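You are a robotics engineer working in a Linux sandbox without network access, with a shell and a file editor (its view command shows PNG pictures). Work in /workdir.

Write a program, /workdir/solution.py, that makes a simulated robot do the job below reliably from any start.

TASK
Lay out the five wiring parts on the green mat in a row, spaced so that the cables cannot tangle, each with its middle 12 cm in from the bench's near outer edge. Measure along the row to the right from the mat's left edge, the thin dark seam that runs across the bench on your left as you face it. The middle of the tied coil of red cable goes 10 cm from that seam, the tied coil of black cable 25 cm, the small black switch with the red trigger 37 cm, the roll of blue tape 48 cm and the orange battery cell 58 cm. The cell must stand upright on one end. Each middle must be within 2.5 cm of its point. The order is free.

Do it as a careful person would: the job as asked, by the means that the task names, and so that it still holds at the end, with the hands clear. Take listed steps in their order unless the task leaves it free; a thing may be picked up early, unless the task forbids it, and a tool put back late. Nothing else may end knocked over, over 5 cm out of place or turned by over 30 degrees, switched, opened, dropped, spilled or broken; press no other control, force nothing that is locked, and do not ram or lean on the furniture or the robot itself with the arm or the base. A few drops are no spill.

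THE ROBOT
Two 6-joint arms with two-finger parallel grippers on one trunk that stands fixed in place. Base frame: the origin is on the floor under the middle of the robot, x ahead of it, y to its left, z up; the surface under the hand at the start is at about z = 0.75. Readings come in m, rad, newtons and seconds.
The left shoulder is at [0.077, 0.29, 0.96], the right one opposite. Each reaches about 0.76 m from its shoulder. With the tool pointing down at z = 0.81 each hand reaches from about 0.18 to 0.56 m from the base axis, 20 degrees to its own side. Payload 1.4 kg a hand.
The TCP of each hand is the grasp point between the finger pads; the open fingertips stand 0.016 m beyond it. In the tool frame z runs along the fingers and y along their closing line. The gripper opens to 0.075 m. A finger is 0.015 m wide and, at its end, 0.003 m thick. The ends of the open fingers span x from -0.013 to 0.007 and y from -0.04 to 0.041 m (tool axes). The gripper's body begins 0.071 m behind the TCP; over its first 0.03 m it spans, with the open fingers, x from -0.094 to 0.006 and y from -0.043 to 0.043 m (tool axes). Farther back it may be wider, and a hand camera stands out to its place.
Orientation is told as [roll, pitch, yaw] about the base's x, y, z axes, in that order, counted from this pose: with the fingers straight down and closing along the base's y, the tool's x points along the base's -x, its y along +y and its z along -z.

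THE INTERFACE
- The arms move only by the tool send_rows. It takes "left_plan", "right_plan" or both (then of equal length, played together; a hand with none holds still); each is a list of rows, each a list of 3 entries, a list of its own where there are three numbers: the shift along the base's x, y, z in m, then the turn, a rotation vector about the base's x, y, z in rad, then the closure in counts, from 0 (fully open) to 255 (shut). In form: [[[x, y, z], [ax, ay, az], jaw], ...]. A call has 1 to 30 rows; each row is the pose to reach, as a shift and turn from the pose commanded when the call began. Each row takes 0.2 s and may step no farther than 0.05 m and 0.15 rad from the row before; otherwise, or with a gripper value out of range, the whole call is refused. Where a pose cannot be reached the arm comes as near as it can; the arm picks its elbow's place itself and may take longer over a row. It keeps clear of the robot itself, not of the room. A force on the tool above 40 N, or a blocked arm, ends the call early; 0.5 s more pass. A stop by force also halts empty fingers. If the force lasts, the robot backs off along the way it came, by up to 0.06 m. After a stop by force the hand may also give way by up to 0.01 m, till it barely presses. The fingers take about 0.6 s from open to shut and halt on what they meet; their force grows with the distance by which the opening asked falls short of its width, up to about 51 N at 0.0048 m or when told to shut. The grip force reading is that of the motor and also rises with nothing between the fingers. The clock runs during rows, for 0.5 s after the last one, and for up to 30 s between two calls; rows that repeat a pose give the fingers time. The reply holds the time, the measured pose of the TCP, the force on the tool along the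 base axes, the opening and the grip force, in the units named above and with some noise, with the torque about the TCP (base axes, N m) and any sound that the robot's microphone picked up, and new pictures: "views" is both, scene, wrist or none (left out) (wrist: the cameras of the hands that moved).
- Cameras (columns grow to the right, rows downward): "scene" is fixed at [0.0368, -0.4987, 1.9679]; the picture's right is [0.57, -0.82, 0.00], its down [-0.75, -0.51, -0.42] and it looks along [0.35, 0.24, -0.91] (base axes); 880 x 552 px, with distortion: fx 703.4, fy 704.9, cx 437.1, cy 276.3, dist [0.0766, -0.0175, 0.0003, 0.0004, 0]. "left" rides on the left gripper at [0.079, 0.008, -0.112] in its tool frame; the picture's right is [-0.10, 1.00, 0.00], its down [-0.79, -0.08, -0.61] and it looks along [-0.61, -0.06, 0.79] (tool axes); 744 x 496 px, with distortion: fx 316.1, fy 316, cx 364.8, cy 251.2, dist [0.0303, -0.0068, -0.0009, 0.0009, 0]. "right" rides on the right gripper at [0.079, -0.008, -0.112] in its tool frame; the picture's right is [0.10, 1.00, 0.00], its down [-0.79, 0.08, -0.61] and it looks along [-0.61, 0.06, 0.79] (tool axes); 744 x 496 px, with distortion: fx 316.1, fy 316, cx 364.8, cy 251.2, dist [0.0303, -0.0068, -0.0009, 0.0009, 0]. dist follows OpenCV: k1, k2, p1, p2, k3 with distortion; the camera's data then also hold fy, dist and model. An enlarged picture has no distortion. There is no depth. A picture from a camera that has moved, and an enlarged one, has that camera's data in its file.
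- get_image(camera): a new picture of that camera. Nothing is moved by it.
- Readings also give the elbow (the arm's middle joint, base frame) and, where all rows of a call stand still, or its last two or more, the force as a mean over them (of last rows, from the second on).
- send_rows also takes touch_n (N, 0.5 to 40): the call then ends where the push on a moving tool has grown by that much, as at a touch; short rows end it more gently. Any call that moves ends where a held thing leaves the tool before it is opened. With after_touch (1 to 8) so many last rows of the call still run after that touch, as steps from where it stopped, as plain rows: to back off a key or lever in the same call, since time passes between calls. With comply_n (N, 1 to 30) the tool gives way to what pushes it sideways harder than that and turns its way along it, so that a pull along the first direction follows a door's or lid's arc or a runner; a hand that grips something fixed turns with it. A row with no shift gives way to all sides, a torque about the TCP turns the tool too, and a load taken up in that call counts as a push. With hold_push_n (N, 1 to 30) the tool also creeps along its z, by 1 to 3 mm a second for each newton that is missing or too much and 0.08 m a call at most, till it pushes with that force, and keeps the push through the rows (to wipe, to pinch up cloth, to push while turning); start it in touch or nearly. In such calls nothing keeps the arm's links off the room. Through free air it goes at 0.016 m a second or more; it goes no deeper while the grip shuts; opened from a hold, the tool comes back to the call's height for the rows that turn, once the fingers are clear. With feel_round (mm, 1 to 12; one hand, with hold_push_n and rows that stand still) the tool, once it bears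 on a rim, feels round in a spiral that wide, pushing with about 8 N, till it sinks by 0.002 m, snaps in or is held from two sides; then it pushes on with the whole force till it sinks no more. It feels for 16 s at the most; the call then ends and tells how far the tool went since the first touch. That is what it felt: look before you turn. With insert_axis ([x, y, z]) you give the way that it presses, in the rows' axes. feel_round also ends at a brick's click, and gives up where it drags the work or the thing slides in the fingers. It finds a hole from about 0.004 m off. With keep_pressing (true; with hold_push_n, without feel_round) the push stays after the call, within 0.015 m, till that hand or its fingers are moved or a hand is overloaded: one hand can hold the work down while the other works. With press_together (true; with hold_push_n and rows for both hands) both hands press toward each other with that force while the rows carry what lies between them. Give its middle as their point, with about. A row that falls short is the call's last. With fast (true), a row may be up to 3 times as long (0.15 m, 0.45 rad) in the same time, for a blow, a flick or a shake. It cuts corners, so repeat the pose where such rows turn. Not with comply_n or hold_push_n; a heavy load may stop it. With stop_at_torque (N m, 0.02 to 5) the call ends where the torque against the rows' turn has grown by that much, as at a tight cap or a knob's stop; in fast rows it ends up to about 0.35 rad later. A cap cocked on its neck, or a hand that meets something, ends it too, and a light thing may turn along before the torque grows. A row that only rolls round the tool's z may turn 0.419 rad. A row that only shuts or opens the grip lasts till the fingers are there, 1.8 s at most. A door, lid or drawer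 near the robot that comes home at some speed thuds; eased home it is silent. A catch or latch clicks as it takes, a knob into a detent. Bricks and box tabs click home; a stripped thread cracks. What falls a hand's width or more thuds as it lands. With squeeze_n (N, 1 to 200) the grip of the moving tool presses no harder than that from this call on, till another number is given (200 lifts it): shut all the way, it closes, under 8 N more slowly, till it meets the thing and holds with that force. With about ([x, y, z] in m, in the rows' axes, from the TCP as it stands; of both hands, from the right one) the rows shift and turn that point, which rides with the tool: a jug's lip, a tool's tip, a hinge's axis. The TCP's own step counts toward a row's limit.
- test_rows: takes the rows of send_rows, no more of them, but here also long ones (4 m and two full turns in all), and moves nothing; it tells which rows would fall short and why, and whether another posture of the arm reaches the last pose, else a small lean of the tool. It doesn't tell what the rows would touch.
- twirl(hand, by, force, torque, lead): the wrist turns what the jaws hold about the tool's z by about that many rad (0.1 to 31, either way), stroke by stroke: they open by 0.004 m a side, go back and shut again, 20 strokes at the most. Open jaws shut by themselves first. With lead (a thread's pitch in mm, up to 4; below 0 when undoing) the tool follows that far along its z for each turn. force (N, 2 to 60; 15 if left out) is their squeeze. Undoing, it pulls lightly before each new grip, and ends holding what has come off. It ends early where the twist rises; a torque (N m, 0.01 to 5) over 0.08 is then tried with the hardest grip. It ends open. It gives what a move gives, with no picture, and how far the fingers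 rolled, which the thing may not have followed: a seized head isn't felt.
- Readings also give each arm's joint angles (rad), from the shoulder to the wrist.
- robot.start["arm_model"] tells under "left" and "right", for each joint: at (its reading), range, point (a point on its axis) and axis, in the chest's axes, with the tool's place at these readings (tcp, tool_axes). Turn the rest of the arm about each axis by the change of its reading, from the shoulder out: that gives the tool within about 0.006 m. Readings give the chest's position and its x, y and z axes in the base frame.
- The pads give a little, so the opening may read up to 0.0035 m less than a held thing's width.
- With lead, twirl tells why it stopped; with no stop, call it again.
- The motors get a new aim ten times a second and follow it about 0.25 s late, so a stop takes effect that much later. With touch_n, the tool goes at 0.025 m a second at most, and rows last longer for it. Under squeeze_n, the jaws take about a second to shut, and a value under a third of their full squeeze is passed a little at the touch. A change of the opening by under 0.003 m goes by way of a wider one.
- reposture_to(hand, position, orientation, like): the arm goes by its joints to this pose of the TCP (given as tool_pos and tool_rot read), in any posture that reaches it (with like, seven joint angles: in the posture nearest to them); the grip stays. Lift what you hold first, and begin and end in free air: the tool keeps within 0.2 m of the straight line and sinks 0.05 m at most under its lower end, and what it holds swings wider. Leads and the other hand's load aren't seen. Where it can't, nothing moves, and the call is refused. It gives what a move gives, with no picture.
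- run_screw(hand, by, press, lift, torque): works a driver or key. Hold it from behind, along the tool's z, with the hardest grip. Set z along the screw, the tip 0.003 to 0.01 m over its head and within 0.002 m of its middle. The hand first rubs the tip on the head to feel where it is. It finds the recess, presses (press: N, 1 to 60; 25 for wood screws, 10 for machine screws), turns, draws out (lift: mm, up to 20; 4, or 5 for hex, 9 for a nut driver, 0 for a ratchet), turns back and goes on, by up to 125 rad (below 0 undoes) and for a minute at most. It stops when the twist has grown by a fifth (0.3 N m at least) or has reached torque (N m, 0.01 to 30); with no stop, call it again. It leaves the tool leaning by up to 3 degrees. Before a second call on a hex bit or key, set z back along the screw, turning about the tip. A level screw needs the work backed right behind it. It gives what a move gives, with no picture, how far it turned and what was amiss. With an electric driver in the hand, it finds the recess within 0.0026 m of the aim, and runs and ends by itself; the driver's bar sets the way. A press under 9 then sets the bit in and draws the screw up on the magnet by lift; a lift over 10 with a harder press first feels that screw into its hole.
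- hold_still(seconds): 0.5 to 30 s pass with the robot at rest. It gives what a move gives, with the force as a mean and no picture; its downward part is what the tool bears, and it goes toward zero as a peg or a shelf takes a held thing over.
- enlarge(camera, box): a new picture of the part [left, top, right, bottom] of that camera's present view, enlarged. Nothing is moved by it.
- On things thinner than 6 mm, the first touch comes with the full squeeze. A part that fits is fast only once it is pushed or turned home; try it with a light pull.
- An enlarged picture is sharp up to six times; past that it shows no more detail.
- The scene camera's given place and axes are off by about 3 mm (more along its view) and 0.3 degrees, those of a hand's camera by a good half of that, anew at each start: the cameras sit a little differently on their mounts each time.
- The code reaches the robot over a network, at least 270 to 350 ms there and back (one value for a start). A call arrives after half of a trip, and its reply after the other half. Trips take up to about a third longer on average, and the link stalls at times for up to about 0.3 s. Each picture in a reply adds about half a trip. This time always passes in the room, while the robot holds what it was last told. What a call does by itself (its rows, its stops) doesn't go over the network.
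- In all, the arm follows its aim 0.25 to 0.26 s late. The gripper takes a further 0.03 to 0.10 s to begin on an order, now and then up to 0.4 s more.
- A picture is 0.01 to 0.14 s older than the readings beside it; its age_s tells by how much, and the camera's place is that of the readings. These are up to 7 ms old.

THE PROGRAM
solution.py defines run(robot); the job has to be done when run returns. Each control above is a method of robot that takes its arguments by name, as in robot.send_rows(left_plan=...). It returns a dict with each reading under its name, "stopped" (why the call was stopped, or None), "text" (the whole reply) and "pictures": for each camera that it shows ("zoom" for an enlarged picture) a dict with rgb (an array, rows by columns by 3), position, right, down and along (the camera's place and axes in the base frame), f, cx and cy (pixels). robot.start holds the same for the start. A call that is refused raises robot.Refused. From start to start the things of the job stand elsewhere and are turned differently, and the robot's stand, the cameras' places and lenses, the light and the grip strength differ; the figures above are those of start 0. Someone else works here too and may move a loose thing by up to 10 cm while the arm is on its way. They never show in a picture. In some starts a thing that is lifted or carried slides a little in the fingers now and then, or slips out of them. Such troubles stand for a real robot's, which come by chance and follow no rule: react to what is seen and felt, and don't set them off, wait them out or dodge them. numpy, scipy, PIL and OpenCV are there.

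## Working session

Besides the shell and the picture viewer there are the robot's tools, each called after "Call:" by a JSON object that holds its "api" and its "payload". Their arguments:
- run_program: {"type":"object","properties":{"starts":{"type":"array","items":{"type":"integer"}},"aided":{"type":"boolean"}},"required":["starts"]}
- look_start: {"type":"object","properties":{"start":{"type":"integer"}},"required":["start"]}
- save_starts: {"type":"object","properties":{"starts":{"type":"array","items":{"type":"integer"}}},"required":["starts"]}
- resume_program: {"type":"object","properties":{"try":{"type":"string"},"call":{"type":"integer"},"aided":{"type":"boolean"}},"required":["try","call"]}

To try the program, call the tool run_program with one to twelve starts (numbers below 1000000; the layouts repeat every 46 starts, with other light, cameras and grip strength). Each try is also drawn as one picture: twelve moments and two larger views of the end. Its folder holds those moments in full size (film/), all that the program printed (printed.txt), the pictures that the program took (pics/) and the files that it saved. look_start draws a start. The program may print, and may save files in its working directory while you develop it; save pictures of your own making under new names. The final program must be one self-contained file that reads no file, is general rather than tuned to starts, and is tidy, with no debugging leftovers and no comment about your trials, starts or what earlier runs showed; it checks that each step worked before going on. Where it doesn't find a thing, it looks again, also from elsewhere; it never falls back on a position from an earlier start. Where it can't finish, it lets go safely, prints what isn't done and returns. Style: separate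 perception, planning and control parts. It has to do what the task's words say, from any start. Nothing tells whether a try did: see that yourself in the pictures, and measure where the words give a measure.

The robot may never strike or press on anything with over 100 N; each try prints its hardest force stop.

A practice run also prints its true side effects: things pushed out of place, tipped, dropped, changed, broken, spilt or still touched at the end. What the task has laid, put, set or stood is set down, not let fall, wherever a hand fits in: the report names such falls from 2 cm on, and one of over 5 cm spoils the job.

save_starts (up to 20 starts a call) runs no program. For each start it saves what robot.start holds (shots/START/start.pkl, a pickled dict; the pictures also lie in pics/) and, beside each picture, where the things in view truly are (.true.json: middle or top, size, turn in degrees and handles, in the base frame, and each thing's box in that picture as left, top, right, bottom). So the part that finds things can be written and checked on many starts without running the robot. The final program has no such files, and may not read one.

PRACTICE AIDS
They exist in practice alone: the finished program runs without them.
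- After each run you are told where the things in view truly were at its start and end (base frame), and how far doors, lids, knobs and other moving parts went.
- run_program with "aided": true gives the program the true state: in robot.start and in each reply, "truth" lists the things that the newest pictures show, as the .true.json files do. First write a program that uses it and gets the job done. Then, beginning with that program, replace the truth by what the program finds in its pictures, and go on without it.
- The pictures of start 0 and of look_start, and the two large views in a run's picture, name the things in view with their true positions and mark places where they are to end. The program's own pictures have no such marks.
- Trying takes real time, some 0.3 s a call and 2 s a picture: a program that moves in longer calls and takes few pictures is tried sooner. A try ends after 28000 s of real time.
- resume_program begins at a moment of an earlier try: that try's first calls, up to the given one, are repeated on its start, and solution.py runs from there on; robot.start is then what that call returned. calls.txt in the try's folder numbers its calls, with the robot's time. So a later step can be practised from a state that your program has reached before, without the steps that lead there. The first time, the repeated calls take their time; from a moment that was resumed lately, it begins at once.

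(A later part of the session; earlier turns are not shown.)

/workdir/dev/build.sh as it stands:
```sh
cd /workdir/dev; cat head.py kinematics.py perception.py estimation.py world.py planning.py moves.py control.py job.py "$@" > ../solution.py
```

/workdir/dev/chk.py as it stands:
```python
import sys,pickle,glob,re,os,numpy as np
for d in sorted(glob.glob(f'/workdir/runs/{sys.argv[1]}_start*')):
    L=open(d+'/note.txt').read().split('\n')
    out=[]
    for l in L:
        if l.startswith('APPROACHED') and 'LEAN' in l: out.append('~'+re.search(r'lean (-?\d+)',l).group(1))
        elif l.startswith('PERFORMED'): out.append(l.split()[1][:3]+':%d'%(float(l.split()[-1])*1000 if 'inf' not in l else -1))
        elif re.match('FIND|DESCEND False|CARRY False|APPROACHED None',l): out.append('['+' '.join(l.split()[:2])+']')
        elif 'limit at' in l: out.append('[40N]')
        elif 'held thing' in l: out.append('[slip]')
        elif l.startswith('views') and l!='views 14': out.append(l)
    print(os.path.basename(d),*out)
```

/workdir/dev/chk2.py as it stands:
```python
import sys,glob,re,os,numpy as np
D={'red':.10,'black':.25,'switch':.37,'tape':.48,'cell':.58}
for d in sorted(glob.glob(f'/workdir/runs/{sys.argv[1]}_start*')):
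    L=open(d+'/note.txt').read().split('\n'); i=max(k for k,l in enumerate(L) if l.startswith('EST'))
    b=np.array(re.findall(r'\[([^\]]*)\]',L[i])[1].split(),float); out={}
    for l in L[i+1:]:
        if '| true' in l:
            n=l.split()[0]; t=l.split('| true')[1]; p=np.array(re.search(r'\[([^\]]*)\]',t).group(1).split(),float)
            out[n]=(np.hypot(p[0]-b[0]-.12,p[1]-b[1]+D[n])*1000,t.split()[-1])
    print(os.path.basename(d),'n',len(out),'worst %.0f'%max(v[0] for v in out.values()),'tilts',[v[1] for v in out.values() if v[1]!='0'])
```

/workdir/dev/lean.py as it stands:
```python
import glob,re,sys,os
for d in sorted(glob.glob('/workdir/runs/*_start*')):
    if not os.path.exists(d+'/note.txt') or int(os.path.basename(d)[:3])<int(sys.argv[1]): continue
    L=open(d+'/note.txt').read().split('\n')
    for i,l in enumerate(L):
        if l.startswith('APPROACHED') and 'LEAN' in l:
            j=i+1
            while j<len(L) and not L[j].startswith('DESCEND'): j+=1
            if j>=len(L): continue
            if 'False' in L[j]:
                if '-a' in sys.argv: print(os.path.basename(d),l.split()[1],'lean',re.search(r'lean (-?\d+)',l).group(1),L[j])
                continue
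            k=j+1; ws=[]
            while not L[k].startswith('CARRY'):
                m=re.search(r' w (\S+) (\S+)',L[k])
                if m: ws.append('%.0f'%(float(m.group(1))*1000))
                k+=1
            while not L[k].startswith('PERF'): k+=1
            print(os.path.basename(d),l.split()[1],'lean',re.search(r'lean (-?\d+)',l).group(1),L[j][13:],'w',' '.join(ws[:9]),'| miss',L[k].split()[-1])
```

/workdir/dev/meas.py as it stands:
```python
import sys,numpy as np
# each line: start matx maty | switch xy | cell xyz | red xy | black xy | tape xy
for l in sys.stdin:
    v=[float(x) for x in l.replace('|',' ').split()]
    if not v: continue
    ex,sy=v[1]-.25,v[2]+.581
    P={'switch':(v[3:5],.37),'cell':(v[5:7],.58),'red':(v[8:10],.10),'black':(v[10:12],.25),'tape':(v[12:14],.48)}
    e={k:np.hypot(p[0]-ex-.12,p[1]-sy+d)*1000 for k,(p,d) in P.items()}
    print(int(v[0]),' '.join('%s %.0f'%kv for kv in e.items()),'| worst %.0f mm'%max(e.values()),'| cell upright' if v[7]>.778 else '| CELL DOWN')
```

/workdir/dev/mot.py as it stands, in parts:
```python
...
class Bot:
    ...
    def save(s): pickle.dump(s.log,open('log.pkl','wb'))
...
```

Call:
{"api": "run_program", "payload": {"starts": [127,219,292,283,216,63,162,109], "aided": true}}

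```text
start 127: the program ran to its end; ended at 282 s after 139 calls; force stops 0; side effects: none; picture: runs/060_start127/film.png
truly, at the start (base frame, m): trigger switch middle [0.384, -0.513, 0.759], turned -36.0 degrees; yellow line second back mat top [0.6, -0.316, 0.75], turned 90.0 degrees; lithium cell middle [0.523, -0.125, 0.782], turned 112.0 degrees; tied cable hank middle [0.571, -0.017, 0.765], turned 90.0 degrees; tied cable hank middle [0.759, -0.1, 0.765], turned 90.0 degrees; masking tape middle [0.676, -0.359, 0.76], turned 16.0 degrees; switch trigger middle [0.413, -0.53, 0.759], slid to -0.0 (shut 0.0, open 0.007)
truly, at the end (base frame, m): trigger switch middle [0.474, -0.102, 0.759], turned -30.0 degrees; yellow line second back mat top [0.6, -0.316, 0.75], turned 90.0 degrees; lithium cell middle [0.473, -0.314, 0.782], turned 105.0 degrees; tied cable hank middle [0.47, 0.163, 0.765], turned 75.0 degrees; tied cable hank middle [0.473, 0.02, 0.765], turned 145.0 degrees; masking tape middle [0.475, -0.215, 0.76], turned 21.0 degrees; green harness wire middle [0.485, 0.454, 0.752]
truly, parts that move: switch trigger slides from 0 (shut) to 7 (open) mm: -0 at the start, -0 to -0 on the way, -0 at the end
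All five parts are at their points.

start 219: the program ran to its end; ended at 300 s after 153 calls; force stops 0; side effects: none; picture: runs/060_start219/film.png
truly, at the start (base frame, m): trigger switch middle [0.384, -0.513, 0.759], turned -36.0 degrees; yellow line second back mat top [0.6, -0.316, 0.75], turned 90.0 degrees; lithium cell middle [0.523, -0.125, 0.782], turned 112.0 degrees; tied cable hank middle [0.571, -0.017, 0.765], turned 90.0 degrees; tied cable hank middle [0.759, -0.1, 0.765], turned 90.0 degrees; masking tape middle [0.676, -0.359, 0.76], turned 16.0 degrees; switch trigger middle [0.413, -0.53, 0.759], slid to -0.0 (shut 0.0, open 0.007)
truly, at the end (base frame, m): trigger switch middle [0.473, -0.104, 0.759], turned -1.0 degrees; yellow line second back mat top [0.6, -0.316, 0.75], turned 90.0 degrees; lithium cell middle [0.477, -0.314, 0.782], turned 112.0 degrees; tied cable hank middle [0.472, 0.169, 0.765], turned 75.0 degrees; tied cable hank middle [0.474, 0.018, 0.765], turned 148.0 degrees; masking tape middle [0.477, -0.211, 0.76], turned 15.0 degrees; green harness wire middle [0.485, 0.454, 0.752]
truly, parts that move: switch trigger slides from 0 (shut) to 7 (open) mm: -0 at the start, -0 to -0 on the way, -0 at the end
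All five parts are at their points.

start 292: the program ran to its end; ended at 284 s after 143 calls; force stops 0; side effects: none; picture: runs/060_start292/film.png
truly, at the start (base frame, m): trigger switch middle [0.528, -0.042, 0.759], turned 172.0 degrees; yellow line second back mat top [0.6, -0.216, 0.75], turned 90.0 degrees; lithium cell middle [0.585, 0.098, 0.782], turned 95.0 degrees; tied cable hank middle [0.589, 0.348, 0.765], turned 90.0 degrees; tied cable hank middle [0.758, 0.126, 0.765], turned 90.0 degrees; masking tape middle [0.702, -0.115, 0.76], turned -125.0 degrees; switch trigger middle [0.495, -0.04, 0.759], slid to -0.0 (shut 0.0, open 0.007)
truly, at the end (base frame, m): trigger switch middle [0.473, -0.002, 0.759], turned 178.0 degrees; yellow line second back mat top [0.6, -0.216, 0.75], turned 90.0 degrees; lithium cell middle [0.469, -0.212, 0.782], turned 96.0 degrees; tied cable hank middle [0.477, 0.266, 0.765], turned 92.0 degrees; tied cable hank middle [0.478, 0.111, 0.765], turned 33.0 degrees; masking tape middle [0.473, -0.116, 0.76], turned -129.0 degrees; green harness wire middle [0.485, 0.555, 0.752]
truly, parts that move: switch trigger slides from 0 (shut) to 7 (open) mm: -0 at the start, -0 to -0 on the way, -0 at the end
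All five parts are at their points.

start 283: the program ran to its end; ended at 274 s after 137 calls; force stops 0; side effects: none; picture: runs/060_start283/film.png
truly, at the start (base frame, m): trigger switch middle [0.368, -0.141, 0.759], turned 13.0 degrees; yellow line second back mat top [0.55, -0.266, 0.75], turned 90.0 degrees; lithium cell middle [0.364, -0.081, 0.782], turned -91.0 degrees; tied cable hank middle [0.511, 0.279, 0.765], turned 90.0 degrees; tied cable hank middle [0.746, 0.045, 0.765], turned 90.0 degrees; masking tape middle [0.587, -0.007, 0.76], turned 29.0 degrees; switch trigger middle [0.399, -0.13, 0.759], slid to -0.0 (shut 0.0, open 0.007); green harness wire middle [0.561, 0.415, 0.752]; green harness wire middle [0.435, 0.505, 0.752]; controller board middle [0.69, 0.279, 0.795], turned 95.0 degrees
truly, at the end (base frame, m): trigger switch middle [0.424, -0.052, 0.759], turned -1.0 degrees; yellow line second back mat top [0.55, -0.266, 0.75], turned 90.0 degrees; lithium cell middle [0.425, -0.261, 0.782], turned -91.0 degrees; tied cable hank middle [0.427, 0.21, 0.765], turned 88.0 degrees; tied cable hank middle [0.424, 0.061, 0.765], turned 48.0 degrees; masking tape middle [0.422, -0.164, 0.76], turned 29.0 degrees; green harness wire middle [0.435, 0.505, 0.752]
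truly, parts that move: switch trigger slides from 0 (shut) to 7 (open) mm: -0 at the start, -0 to -0 on the way, -0 at the end
All five parts are at their points.

start 216: the program ran to its end; ended at 268 s after 140 calls; force stops 0; side effects: none; picture: runs/060_start216/film.png
truly, at the start (base frame, m): trigger switch middle [0.478, -0.472, 0.759], turned 37.0 degrees; yellow line second back mat top [0.6, -0.316, 0.75], turned 90.0 degrees; lithium cell middle [0.493, -0.223, 0.782], turned 16.0 degrees; tied cable hank middle [0.588, 0.047, 0.765], turned 90.0 degrees; tied cable hank middle [0.767, -0.109, 0.765], turned 90.0 degrees; masking tape middle [0.687, -0.281, 0.76], turned 7.0 degrees; switch trigger middle [0.503, -0.45, 0.759], slid to -0.0 (shut 0.0, open 0.007)
truly, at the end (base frame, m): trigger switch middle [0.472, -0.102, 0.759], turned 15.0 degrees; yellow line second back mat top [0.6, -0.316, 0.75], turned 90.0 degrees; lithium cell middle [0.481, -0.308, 0.782], turned 16.0 degrees; tied cable hank middle [0.476, 0.162, 0.765], turned 88.0 degrees; tied cable hank middle [0.475, 0.022, 0.765], turned 130.0 degrees; masking tape middle [0.475, -0.21, 0.76], turned -11.0 degrees; green harness wire middle [0.485, 0.454, 0.752]
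truly, parts that move: switch trigger slides from 0 (shut) to 7 (open) mm: -0 at the start, -0 to -0 on the way, -0 at the end
All five parts are at their points.

start 63: the program ran to its end; ended at 281 s after 145 calls; force stops 0; side effects: none; picture: runs/060_start63/film.png
truly, at the start (base frame, m): trigger switch middle [0.418, -0.426, 0.759], turned 163.0 degrees; yellow line second back mat top [0.6, -0.266, 0.75], turned 90.0 degrees; lithium cell middle [0.401, 0.039, 0.782], turned 163.0 degrees; tied cable hank middle [0.544, 0.168, 0.765], turned 90.0 degrees; tied cable hank middle [0.553, -0.081, 0.765], turned 90.0 degrees; masking tape middle [0.757, -0.215, 0.76], turned -72.0 degrees; switch trigger middle [0.386, -0.419, 0.759], slid to -0.0 (shut 0.0, open 0.007)
truly, at the end (base frame, m): trigger switch middle [0.474, -0.055, 0.759], turned -180.0 degrees; yellow line second back mat top [0.6, -0.266, 0.75], turned 90.0 degrees; lithium cell middle [0.477, -0.264, 0.782], turned 163.0 degrees; tied cable hank middle [0.476, 0.21, 0.765], turned 78.0 degrees; tied cable hank middle [0.468, 0.062, 0.765], turned 63.0 degrees; masking tape middle [0.472, -0.162, 0.76], turned -73.0 degrees; green harness wire middle [0.485, 0.504, 0.752]
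truly, parts that move: switch trigger slides from 0 (shut) to 7 (open) mm: -0 at the start, -0 to -0 on the way, -0 at the end
All five parts are at their points.

start 162: the program ran to its end; ended at 265 s after 133 calls; force stops 0; side effects: none; picture: runs/060_start162/film.png
truly, at the start (base frame, m): trigger switch middle [0.449, -0.36, 0.759], turned 77.0 degrees; yellow line second back mat top [0.6, -0.266, 0.75], turned 90.0 degrees; lithium cell middle [0.456, -0.001, 0.782], turned 139.0 degrees; tied cable hank middle [0.602, 0.152, 0.765], turned 90.0 degrees; tied cable hank middle [0.556, 0.015, 0.765], turned 90.0 degrees; masking tape middle [0.742, -0.174, 0.76], turned 55.0 degrees; switch trigger middle [0.454, -0.327, 0.759], slid to -0.0 (shut 0.0, open 0.007)
truly, at the end (base frame, m): trigger switch middle [0.471, -0.05, 0.759], turned 104.0 degrees; yellow line second back mat top [0.6, -0.266, 0.75], turned 90.0 degrees; lithium cell middle [0.476, -0.261, 0.782], turned 139.0 degrees; tied cable hank middle [0.477, 0.213, 0.765], turned 90.0 degrees; tied cable hank middle [0.473, 0.064, 0.765], turned 134.0 degrees; masking tape middle [0.474, -0.162, 0.76], turned 31.0 degrees; green harness wire middle [0.485, 0.504, 0.752]
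truly, parts that move: switch trigger slides from 0 (shut) to 7 (open) mm: -0 at the start, -0 to -0 on the way, -0 at the end
All five parts are at their points.

start 109: the program ran to its end; ended at 316 s after 153 calls; force stops 0; side effects: none; picture: runs/060_start109/film.png
truly, at the start (base frame, m): trigger switch middle [0.418, -0.426, 0.759], turned 163.0 degrees; yellow line second back mat top [0.6, -0.266, 0.75], turned 90.0 degrees; lithium cell middle [0.401, 0.039, 0.782], turned 163.0 degrees; tied cable hank middle [0.544, 0.168, 0.765], turned 90.0 degrees; tied cable hank middle [0.553, -0.081, 0.765], turned 90.0 degrees; masking tape middle [0.757, -0.215, 0.76], turned -72.0 degrees; switch trigger middle [0.386, -0.419, 0.759], slid to -0.0 (shut 0.0, open 0.007)
truly, at the end (base frame, m): trigger switch middle [0.474, -0.055, 0.759], turned -180.0 degrees; yellow line second back mat top [0.6, -0.266, 0.75], turned 90.0 degrees; lithium cell middle [0.475, -0.263, 0.782], turned 164.0 degrees; tied cable hank middle [0.476, 0.211, 0.765], turned 92.0 degrees; tied cable hank middle [0.473, 0.066, 0.765], turned 46.0 degrees; masking tape middle [0.477, -0.165, 0.76], turned -59.0 degrees; green harness wire middle [0.485, 0.504, 0.752]
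truly, parts that move: switch trigger slides from 0 (shut) to 7 (open) mm: -0 at the start, -0 to -0 on the way, -0 at the end
All five parts are at their points.
```

```bash
cd /workdir; python3 dev/chk.py 060; python3 dev/chk2.py 060; python3 dev/lean.py 60 -a
```

```text
060_start109 red:7 cel:5 [DESCEND False] bla:218 swi:6 bla:5 ~30 tap:17 tap:7
060_start127 cel:2 swi:5 red:3 tap:5 ~42 bla:21 bla:7
060_start162 cel:7 swi:5 red:8 bla:5 ~-34 [slip] [CARRY False] tap:190 tap:4
060_start216 swi:5 cel:10 red:5 tap:5 ~44 bla:20 bla:8
060_start219 cel:9 [CARRY False] swi:483 red:12 tap:8 swi:6 ~42 bla:24 bla:5
060_start283 red:10 cel:6 swi:7 tap:2 ~-44 bla:14 bla:6
060_start292 swi:9 red:7 cel:3 tap:5 ~-44 bla:18 bla:8
060_start63 red:8 cel:7 bla:3 swi:6 ~-30 tap:17 tap:5
060_start109 n 5 worst 7 tilts []
060_start127 n 5 worst 6 tilts []
060_start162 n 5 worst 7 tilts []
060_start216 n 5 worst 13 tilts []
060_start219 n 5 worst 8 tilts []
060_start283 n 5 worst 9 tilts []
060_start292 n 5 worst 9 tilts []
060_start63 n 5 worst 8 tilts []
060_start109 tape lean 30 [21.5 -2.  -4.9] w 19 15 15 15 15 15 15 15 | miss 0.017
060_start127 black lean 42 [19.   3.6 -3.2] w 25 24 20 19 19 18 18 18 18 | miss 0.021
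060_start162 tape lean -34 [24.   9.3 -0.2] w 18 13 13 13 13 13 0 | miss 0.190
060_start216 black lean 44 [19.8  3.9 -3.7] w 23 22 19 18 18 18 18 18 18 | miss 0.020
060_start219 black lean 42 [22.7  3.9 -1.8] w 24 23 20 19 19 19 19 19 19 | miss 0.024
060_start283 black lean -44 [21.1 -2.3 -0.4] w 30 22 21 19 18 18 18 18 18 | miss 0.014
060_start292 black lean -44 [22.8 -3.7 -2.2] w 30 25 19 18 18 18 18 18 18 | miss 0.018
060_start63 tape lean -30 [21.   7.2 -3.8] w 18 14 14 14 14 14 14 14 14 | miss 0.017
```

```bash
cd /workdir/dev; sh build.sh; cd ..; cp solution.py dev/sol_v3.py; python3 -c "exec(open('solution.py').read())" && echo ok; md5sum solution.py; wc -l solution.py; awk 'length>120' solution.py; grep -n -i 'truth\|open(\|pickle\|note(\|debug\|print(' solution.py; python3 -m pyflakes solution.py 2>&1 | head
```

```text
ok
eac3ee2be4d86b3491fc391f9404317c  solution.py
1745 solution.py
1735:            print("Not done: the bench's edge and the place of the seam were not found.")
1738:        print(f"Not done: {', '.join(undone)}." if undone else "All five parts are at their points.")
python3.13: No module named pyflakes
```

Call:
{"api": "run_program", "payload": {"starts": [36,37,38,39,40]}}

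```text
start 36: the program ran to its end; ended at 290 s after 142 calls; force stops 0; side effects: none; picture: runs/061_start36/film.png
truly, at the start (base frame, m): trigger switch middle [0.49, -0.283, 0.759], turned -73.0 degrees; yellow line second back mat top [0.55, -0.266, 0.75], turned 90.0 degrees; lithium cell middle [0.403, 0.031, 0.782], turned -20.0 degrees; tied cable hank middle [0.606, 0.285, 0.765], turned 90.0 degrees; tied cable hank middle [0.73, 0.02, 0.765], turned 90.0 degrees; masking tape middle [0.715, -0.124, 0.76], turned 9.0 degrees; switch trigger middle [0.502, -0.314, 0.759], slid to -0.0 (shut 0.0, open 0.007); controller board middle [0.69, 0.256, 0.795], turned 95.0 degrees; controller board middle [0.69, 0.256, 0.777], turned 92.0 degrees
truly, at the end (base frame, m): trigger switch middle [0.424, -0.057, 0.759], turned -60.0 degrees; yellow line second back mat top [0.55, -0.266, 0.75], turned 90.0 degrees; lithium cell middle [0.425, -0.264, 0.782], turned -20.0 degrees; tied cable hank middle [0.423, 0.218, 0.765], turned 78.0 degrees; tied cable hank middle [0.417, 0.062, 0.765], turned 40.0 degrees; masking tape middle [0.421, -0.167, 0.76], turned 12.0 degrees; green harness wire middle [0.435, 0.504, 0.752]; green harness wire middle [0.561, 0.415, 0.752]
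truly, parts that move: switch trigger slides from 0 (shut) to 7 (open) mm: -0 at the start, -0 to -0 on the way, -0 at the end
All five parts are at their points.

start 37: the program ran to its end; ended at 260 s after 128 calls; force stops 0; side effects: none; picture: runs/061_start37/film.png
truly, at the start (base frame, m): trigger switch middle [0.46, -0.377, 0.759], turned -20.0 degrees; yellow line second back mat top [0.6, -0.266, 0.75], turned 90.0 degrees; lithium cell middle [0.382, -0.049, 0.782], turned 154.0 degrees; tied cable hank middle [0.595, 0.298, 0.765], turned 90.0 degrees; tied cable hank middle [0.637, -0.019, 0.765], turned 90.0 degrees; masking tape middle [0.627, -0.187, 0.76], turned -111.0 degrees; switch trigger middle [0.492, -0.385, 0.759], slid to -0.0 (shut 0.0, open 0.007)
truly, at the end (base frame, m): trigger switch middle [0.47, -0.052, 0.759], turned -15.0 degrees; yellow line second back mat top [0.6, -0.266, 0.75], turned 90.0 degrees; lithium cell middle [0.472, -0.264, 0.782], turned 154.0 degrees; tied cable hank middle [0.473, 0.21, 0.765], turned 88.0 degrees; tied cable hank middle [0.475, 0.065, 0.765], turned 116.0 degrees; masking tape middle [0.473, -0.165, 0.76], turned -123.0 degrees; green harness wire middle [0.485, 0.505, 0.752]
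truly, parts that move: switch trigger slides from 0 (shut) to 7 (open) mm: -0 at the start, -0 to -0 on the way, -0 at the end
All five parts are at their points.

start 38: the program ran to its end; ended at 268 s after 120 calls; force stops 0; side effects: none; picture: runs/061_start38/film.png
truly, at the start (base frame, m): trigger switch middle [0.272, -0.171, 0.76], turned -163.0 degrees; yellow line second back mat top [0.5, -0.216, 0.75], turned 90.0 degrees; lithium cell middle [0.267, 0.102, 0.783], turned -155.0 degrees; tied cable hank middle [0.476, 0.194, 0.765], turned 90.0 degrees; tied cable hank middle [0.688, 0.077, 0.765], turned 90.0 degrees; masking tape middle [0.661, -0.192, 0.76], turned 74.0 degrees; switch trigger middle [0.242, -0.183, 0.761], slid to -0.0 (shut 0.0, open 0.007); controller board middle [0.64, 0.239, 0.795], turned 95.0 degrees; controller board middle [0.64, 0.239, 0.777], turned 92.0 degrees; controller board middle [0.64, 0.239, 0.759], turned 88.0 degrees; controller board middle [0.64, 0.323, 0.777], turned 87.0 degrees
truly, at the end (base frame, m): trigger switch middle [0.372, -0.006, 0.759], turned -165.0 degrees; yellow line second back mat top [0.5, -0.216, 0.75], turned 90.0 degrees; lithium cell middle [0.372, -0.212, 0.782], turned -155.0 degrees; tied cable hank middle [0.376, 0.258, 0.765], turned 87.0 degrees; tied cable hank middle [0.375, 0.113, 0.765], turned 68.0 degrees; masking tape middle [0.369, -0.114, 0.76], turned 81.0 degrees; green harness wire middle [0.385, 0.554, 0.752]; green harness wire middle [0.511, 0.465, 0.752]; green harness wire middle [0.526, 0.619, 0.752]
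truly, parts that move: switch trigger slides from 0 (shut) to 7 (open) mm: -0 at the start, -0 to -0 on the way, -0 at the end
All five parts are at their points.

start 39: the program ran to its end; ended at 264 s after 129 calls; force stops 0; side effects: none; picture: runs/061_start39/film.png
truly, at the start (base frame, m): trigger switch middle [0.408, -0.15, 0.759], turned -99.0 degrees; yellow line second back mat top [0.6, -0.266, 0.75], turned 90.0 degrees; lithium cell middle [0.477, 0.043, 0.782], turned 37.0 degrees; tied cable hank middle [0.546, 0.107, 0.765], turned 90.0 degrees; tied cable hank middle [0.703, 0.139, 0.765], turned 90.0 degrees; masking tape middle [0.651, -0.071, 0.76], turned -176.0 degrees; switch trigger middle [0.406, -0.183, 0.759], slid to -0.0 (shut 0.0, open 0.007)
truly, at the end (base frame, m): trigger switch middle [0.473, -0.052, 0.759], turned -90.0 degrees; yellow line second back mat top [0.6, -0.266, 0.75], turned 90.0 degrees; lithium cell middle [0.475, -0.256, 0.782], turned 37.0 degrees; tied cable hank middle [0.475, 0.213, 0.765], turned 89.0 degrees; tied cable hank middle [0.474, 0.062, 0.765], turned 62.0 degrees; masking tape middle [0.469, -0.158, 0.76], turned 154.0 degrees; green harness wire middle [0.485, 0.504, 0.752]
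truly, parts that move: switch trigger slides from 0 (shut) to 7 (open) mm: -0 at the start, -0 to -0 on the way, -0 at the end
All five parts are at their points.

start 40: the program ran to its end; ended at 262 s after 125 calls; force stops 0; side effects: none; picture: runs/061_start40/film.png
truly, at the start (base frame, m): trigger switch middle [0.39, -0.272, 0.759], turned 33.0 degrees; yellow line second back mat top [0.55, -0.266, 0.75], turned 90.0 degrees; lithium cell middle [0.485, -0.018, 0.782], turned 144.0 degrees; tied cable hank middle [0.576, 0.259, 0.765], turned 90.0 degrees; tied cable hank middle [0.669, 0.066, 0.765], turned 90.0 degrees; masking tape middle [0.632, -0.173, 0.76], turned -178.0 degrees; switch trigger middle [0.416, -0.252, 0.759], slid to -0.0 (shut 0.0, open 0.007)
truly, at the end (base frame, m): trigger switch middle [0.429, -0.054, 0.759], turned 148.0 degrees; yellow line second back mat top [0.55, -0.266, 0.75], turned 90.0 degrees; lithium cell middle [0.423, -0.262, 0.782], turned 144.0 degrees; tied cable hank middle [0.422, 0.214, 0.765], turned 87.0 degrees; tied cable hank middle [0.423, 0.062, 0.765], turned 66.0 degrees; masking tape middle [0.426, -0.162, 0.76], turned 170.0 degrees; green harness wire middle [0.435, 0.504, 0.752]; green harness wire middle [0.561, 0.415, 0.752]; green harness wire middle [0.576, 0.569, 0.752]
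truly, parts that move: switch trigger slides from 0 (shut) to 7 (open) mm: -0 at the start, -0 to -0 on the way, -0 at the end
All five parts are at their points.
```

Call:
{"api": "run_program", "payload": {"starts": [41,42,43,44,45]}}

```text
start 41: the program ran to its end; ended at 221 s after 108 calls; force stops 0; side effects: none; picture: runs/062_start41/film.png
truly, at the start (base frame, m): trigger switch middle [0.277, -0.172, 0.759], turned -30.0 degrees; yellow line second back mat top [0.5, -0.316, 0.75], turned 90.0 degrees; lithium cell middle [0.325, 0.037, 0.782], turned -133.0 degrees; tied cable hank middle [0.615, 0.042, 0.765], turned 90.0 degrees; tied cable hank middle [0.532, 0.017, 0.765], turned 90.0 degrees; masking tape middle [0.45, -0.204, 0.76], turned 170.0 degrees; switch trigger middle [0.307, -0.186, 0.759], slid to -0.0 (shut 0.0, open 0.007); controller board middle [0.64, 0.212, 0.795], turned 95.0 degrees; controller board middle [0.64, 0.212, 0.777], turned 92.0 degrees; green harness wire middle [0.511, 0.365, 0.752]; controller board middle [0.64, 0.212, 0.759], turned 88.0 degrees; controller board middle [0.64, 0.296, 0.777], turned 87.0 degrees; green harness wire middle [0.385, 0.454, 0.752]; controller board middle [0.64, 0.299, 0.759], turned 93.0 degrees; controller board middle [0.7, 0.213, 0.794], turned 88.0 degrees; controller board middle [0.7, 0.215, 0.776], turned 91.0 degrees
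truly, at the end (base frame, m): trigger switch middle [0.375, -0.102, 0.759], turned -16.0 degrees; yellow line second back mat top [0.5, -0.316, 0.75], turned 90.0 degrees; lithium cell middle [0.373, -0.315, 0.782], turned -127.0 degrees; tied cable hank middle [0.368, 0.166, 0.765], turned 107.0 degrees; tied cable hank middle [0.372, 0.016, 0.765], turned 61.0 degrees; masking tape middle [0.373, -0.213, 0.76], turned 174.0 degrees; green harness wire middle [0.526, 0.519, 0.752]; green harness wire middle [0.511, 0.365, 0.752]
truly, parts that move: switch trigger slides from 0 (shut) to 7 (open) mm: -0 at the start, -0 to -0 on the way, -0 at the end
All five parts are at their points.

start 42: the program ran to its end; ended at 272 s after 136 calls; force stops 0; side effects: none; picture: runs/062_start42/film.png
truly, at the start (base frame, m): trigger switch middle [0.495, -0.265, 0.759], turned -38.0 degrees; yellow line second back mat top [0.6, -0.316, 0.75], turned 90.0 degrees; lithium cell middle [0.533, -0.094, 0.782], turned -110.0 degrees; tied cable hank middle [0.542, 0.11, 0.765], turned 90.0 degrees; tied cable hank middle [0.717, 0.023, 0.765], turned 90.0 degrees; masking tape middle [0.668, -0.217, 0.76], turned 129.0 degrees; switch trigger middle [0.523, -0.283, 0.759], slid to -0.0 (shut 0.0, open 0.007)
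truly, at the end (base frame, m): trigger switch middle [0.475, -0.101, 0.759], turned 135.0 degrees; yellow line second back mat top [0.6, -0.316, 0.75], turned 90.0 degrees; lithium cell middle [0.474, -0.317, 0.782], turned -114.0 degrees; tied cable hank middle [0.474, 0.162, 0.765], turned 89.0 degrees; tied cable hank middle [0.475, 0.011, 0.765], turned 66.0 degrees; masking tape middle [0.476, -0.214, 0.76], turned 114.0 degrees; green harness wire middle [0.485, 0.454, 0.752]
truly, parts that move: switch trigger slides from 0 (shut) to 7 (open) mm: -0 at the start, -0 to -0 on the way, -0 at the end
All five parts are at their points.

start 43: the program ran to its end; ended at 249 s after 125 calls; force stops 0; side effects: none; picture: runs/062_start43/film.png
truly, at the start (base frame, m): trigger switch middle [0.398, -0.331, 0.759], turned 146.0 degrees; yellow line second back mat top [0.55, -0.316, 0.75], turned 90.0 degrees; lithium cell middle [0.327, -0.081, 0.782], turned 37.0 degrees; tied cable hank middle [0.51, 0.232, 0.765], turned 90.0 degrees; tied cable hank middle [0.638, -0.027, 0.765], turned 90.0 degrees; masking tape middle [0.566, -0.182, 0.76], turned -156.0 degrees; switch trigger middle [0.369, -0.315, 0.759], slid to -0.0 (shut 0.0, open 0.007)
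truly, at the end (base frame, m): trigger switch middle [0.425, -0.102, 0.759], turned 165.0 degrees; yellow line second back mat top [0.55, -0.316, 0.75], turned 90.0 degrees; lithium cell middle [0.426, -0.31, 0.782], turned 37.0 degrees; tied cable hank middle [0.427, 0.16, 0.765], turned 86.0 degrees; tied cable hank middle [0.425, 0.014, 0.765], turned 100.0 degrees; masking tape middle [0.425, -0.211, 0.76], turned -153.0 degrees; green harness wire middle [0.576, 0.519, 0.752]
truly, parts that move: switch trigger slides from 0 (shut) to 7 (open) mm: -0 at the start, -0 to -0 on the way, -0 at the end
All five parts are at their points.

start 44: the program ran to its end; ended at 258 s after 128 calls; force stops 0; side effects: none; picture: runs/062_start44/film.png
truly, at the start (base frame, m): trigger switch middle [0.473, -0.236, 0.759], turned 86.0 degrees; yellow line second back mat top [0.55, -0.216, 0.75], turned 90.0 degrees; lithium cell middle [0.359, 0.096, 0.782], turned -22.0 degrees; tied cable hank middle [0.574, 0.194, 0.765], turned 90.0 degrees; tied cable hank middle [0.699, -0.043, 0.765], turned 90.0 degrees; masking tape middle [0.552, -0.101, 0.76], turned -52.0 degrees; switch trigger middle [0.473, -0.203, 0.759], slid to -0.0 (shut 0.0, open 0.007); controller board middle [0.69, 0.248, 0.795], turned 95.0 degrees; controller board middle [0.69, 0.248, 0.777], turned 92.0 degrees
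truly, at the end (base frame, m): trigger switch middle [0.423, -0.002, 0.759], turned 89.0 degrees; yellow line second back mat top [0.55, -0.216, 0.75], turned 90.0 degrees; lithium cell middle [0.429, -0.212, 0.782], turned -21.0 degrees; tied cable hank middle [0.426, 0.264, 0.765], turned 93.0 degrees; tied cable hank middle [0.429, 0.118, 0.765], turned 119.0 degrees; masking tape middle [0.426, -0.108, 0.76], turned -49.0 degrees; green harness wire middle [0.435, 0.554, 0.752]; green harness wire middle [0.561, 0.465, 0.752]
truly, parts that move: switch trigger slides from 0 (shut) to 7 (open) mm: -0 at the start, -0 to -0 on the way, -0 at the end
All five parts are at their points.

start 45: the program ran to its end; ended at 330 s after 153 calls; force stops 0; side effects: none; picture: runs/062_start45/film.png
truly, at the start (base frame, m): trigger switch middle [0.476, -0.321, 0.759], turned -108.0 degrees; yellow line second back mat top [0.55, -0.316, 0.75], turned 90.0 degrees; lithium cell middle [0.495, -0.022, 0.782], turned 72.0 degrees; tied cable hank middle [0.561, 0.207, 0.765], turned 90.0 degrees; tied cable hank middle [0.608, 0.044, 0.765], turned 90.0 degrees; masking tape middle [0.621, -0.131, 0.76], turned -56.0 degrees; switch trigger middle [0.469, -0.353, 0.759], slid to -0.0 (shut 0.0, open 0.007); green harness wire middle [0.561, 0.365, 0.752]; green harness wire middle [0.435, 0.454, 0.752]
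truly, at the end (base frame, m): trigger switch middle [0.426, -0.105, 0.759], turned -105.0 degrees; yellow line second back mat top [0.55, -0.316, 0.75], turned 90.0 degrees; lithium cell middle [0.424, -0.318, 0.782], turned 72.0 degrees; tied cable hank middle [0.423, 0.16, 0.765], turned 87.0 degrees; tied cable hank middle [0.422, 0.013, 0.765], turned 133.0 degrees; masking tape middle [0.428, -0.218, 0.76], turned -50.0 degrees; green harness wire middle [0.435, 0.454, 0.752]
truly, parts that move: switch trigger slides from 0 (shut) to 7 (open) mm: -0 at the start, -0 to -0 on the way, -0 at the end
All five parts are at their points.
```

```bash
cd /workdir; md5sum solution.py dev/sol_v3.py runs/061_start36/solution.py runs/062_start45/solution.py
python3 dev/meas.py <<'E'
36 .55 -.266 | .424 -.057 | .425 -.264 .782 | .423 .218 | .417 .062 | .421 -.167
37 .6 -.266 | .47 -.052 | .472 -.264 .782 | .473 .21 | .475 .065 | .473 -.165
38 .5 -.216 | .372 -.006 | .372 -.212 .782 | .376 .258 | .375 .113 | .369 -.114
39 .6 -.266 | .473 -.052 | .475 -.256 .782 | .475 .213 | .474 .062 | .469 -.158
40 .55 -.266 | .429 -.054 | .423 -.262 .782 | .422 .214 | .423 .062 | .426 -.162
41 .5 -.316 | .375 -.102 | .373 -.315 .782 | .368 .166 | .372 .016 | .373 -.213
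42 .6 -.316 | .475 -.101 | .474 -.317 .782 | .474 .162 | .475 .011 | .476 -.214
43 .55 -.316 | .425 -.102 | .426 -.31 .782 | .427 .16 | .425 .014 | .425 -.211
44 .55 -.216 | .423 -.002 | .429 -.212 .782 | .426 .264 | .429 .118 | .426 -.108
45 .55 -.316 | .426 -.105 | .424 -.318 .782 | .423 .16 | .422 .013 | .428 -.218
E
python3 - <<'E'
import glob
from PIL import Image, ImageDraw
ds=sorted(glob.glob('/workdir/runs/06[12]_start*'))
sheet=Image.new('RGB',(4*480,3*300))
for i,d in enumerate(ds):
    im=Image.open(d+'/film.png').convert('RGB').crop((0,600,640,1000)).resize((480,300))
    ImageDraw.Draw(im).text((5,5),d.split('_')[-1],fill=(255,0,255)); sheet.paste(im,(i%4*480,i//4*300))
sheet.save('/workdir/pics/final_ends.png')
E
```

```text
eac3ee2be4d86b3491fc391f9404317c  solution.py
eac3ee2be4d86b3491fc391f9404317c  dev/sol_v3.py
eac3ee2be4d86b3491fc391f9404317c  runs/061_start36/solution.py
eac3ee2be4d86b3491fc391f9404317c  runs/062_start45/solution.py
36 switch 4 cell 5 red 4 black 4 tape 2 | worst 5 mm | cell upright
37 switch 3 cell 2 red 6 black 5 tape 3 | worst 6 mm | cell upright
38 switch 2 cell 4 red 9 black 5 tape 1 | worst 9 mm | cell upright
39 switch 4 cell 10 red 5 black 5 tape 7 | worst 10 mm | cell upright
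40 switch 9 cell 4 red 2 black 4 tape 7 | worst 9 mm | cell upright
41 switch 6 cell 3 red 2 black 2 tape 4 | worst 6 mm | cell upright
42 switch 6 cell 4 red 5 black 6 tape 6 | worst 6 mm | cell upright
43 switch 6 cell 8 red 9 black 5 tape 6 | worst 9 mm | cell upright
44 switch 4 cell 9 red 6 black 9 tape 9 | worst 9 mm | cell upright
45 switch 6 cell 5 red 6 black 3 tape 9 | worst 9 mm | cell upright
```

View /workdir/pics/final_ends.png

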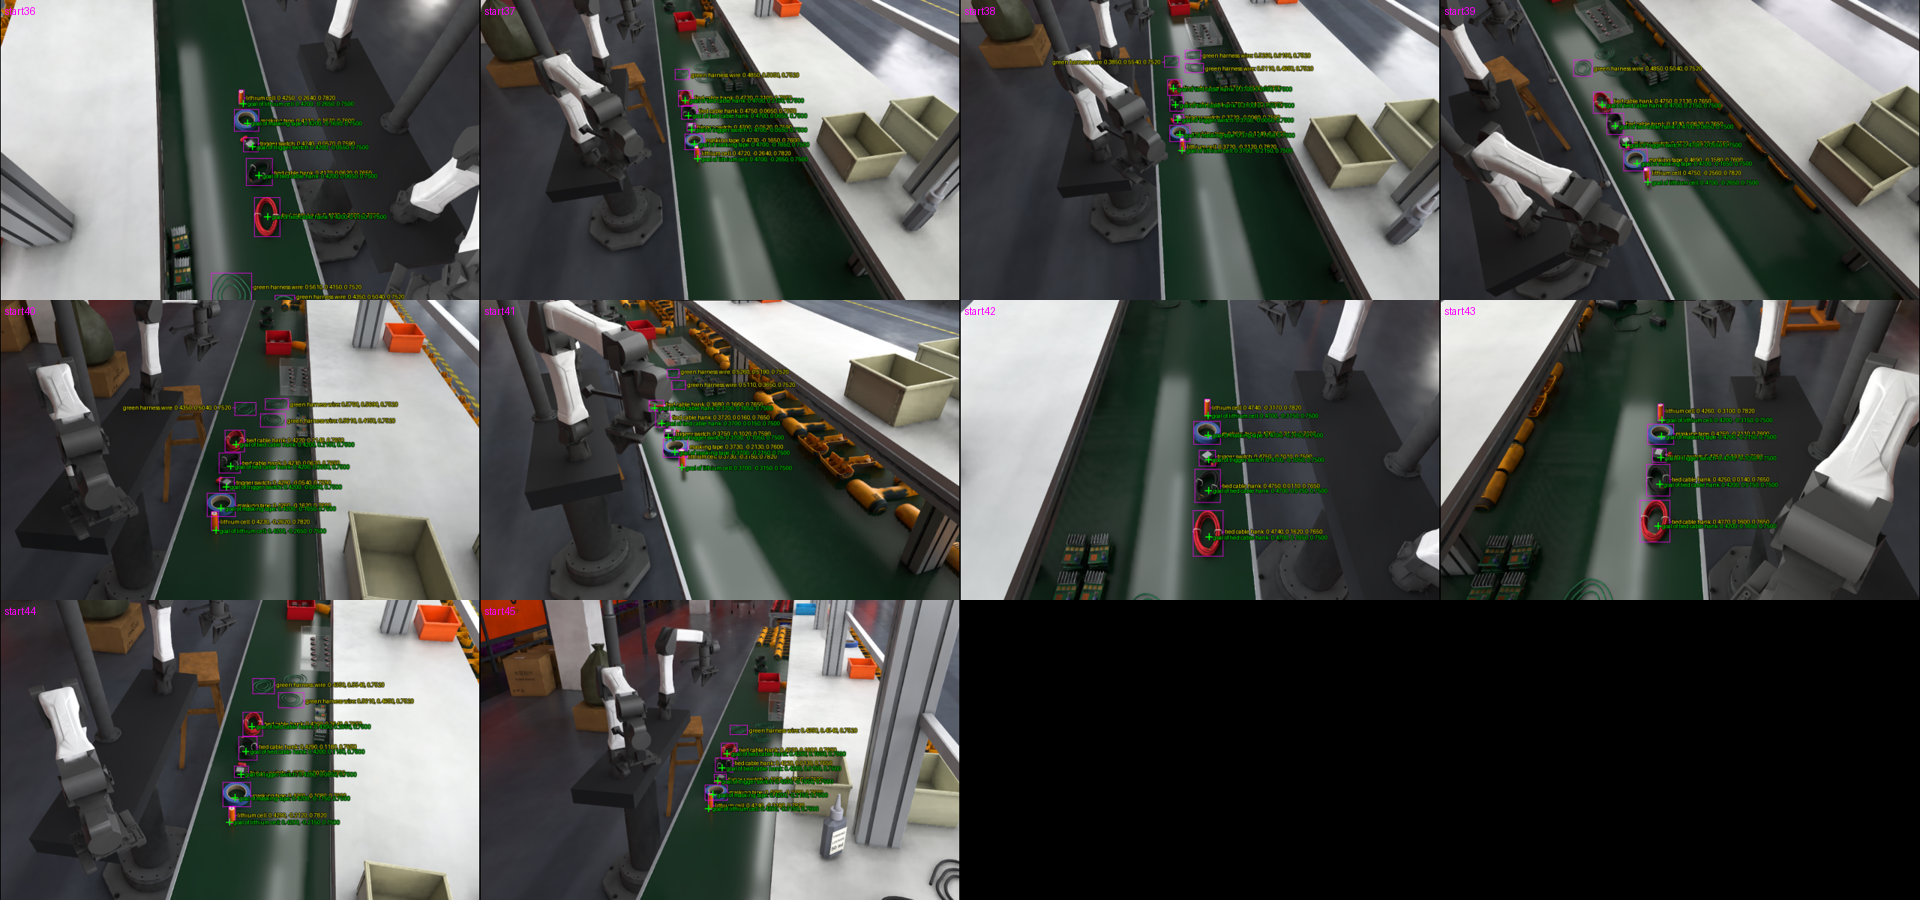

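```bash
cd /workdir && md5sum solution.py dev/sol_v3.py && wc -l solution.py && python3 -c "import ast;ast.parse(open('solution.py').read());print('parses')" && grep -nE "open\(|pickle|np\.load|imread|imwrite|\"truth\"|'truth'" solution.py | head
```

```text
eac3ee2be4d86b3491fc391f9404317c  solution.py
eac3ee2be4d86b3491fc391f9404317c  dev/sol_v3.py
1745 solution.py
parses
```

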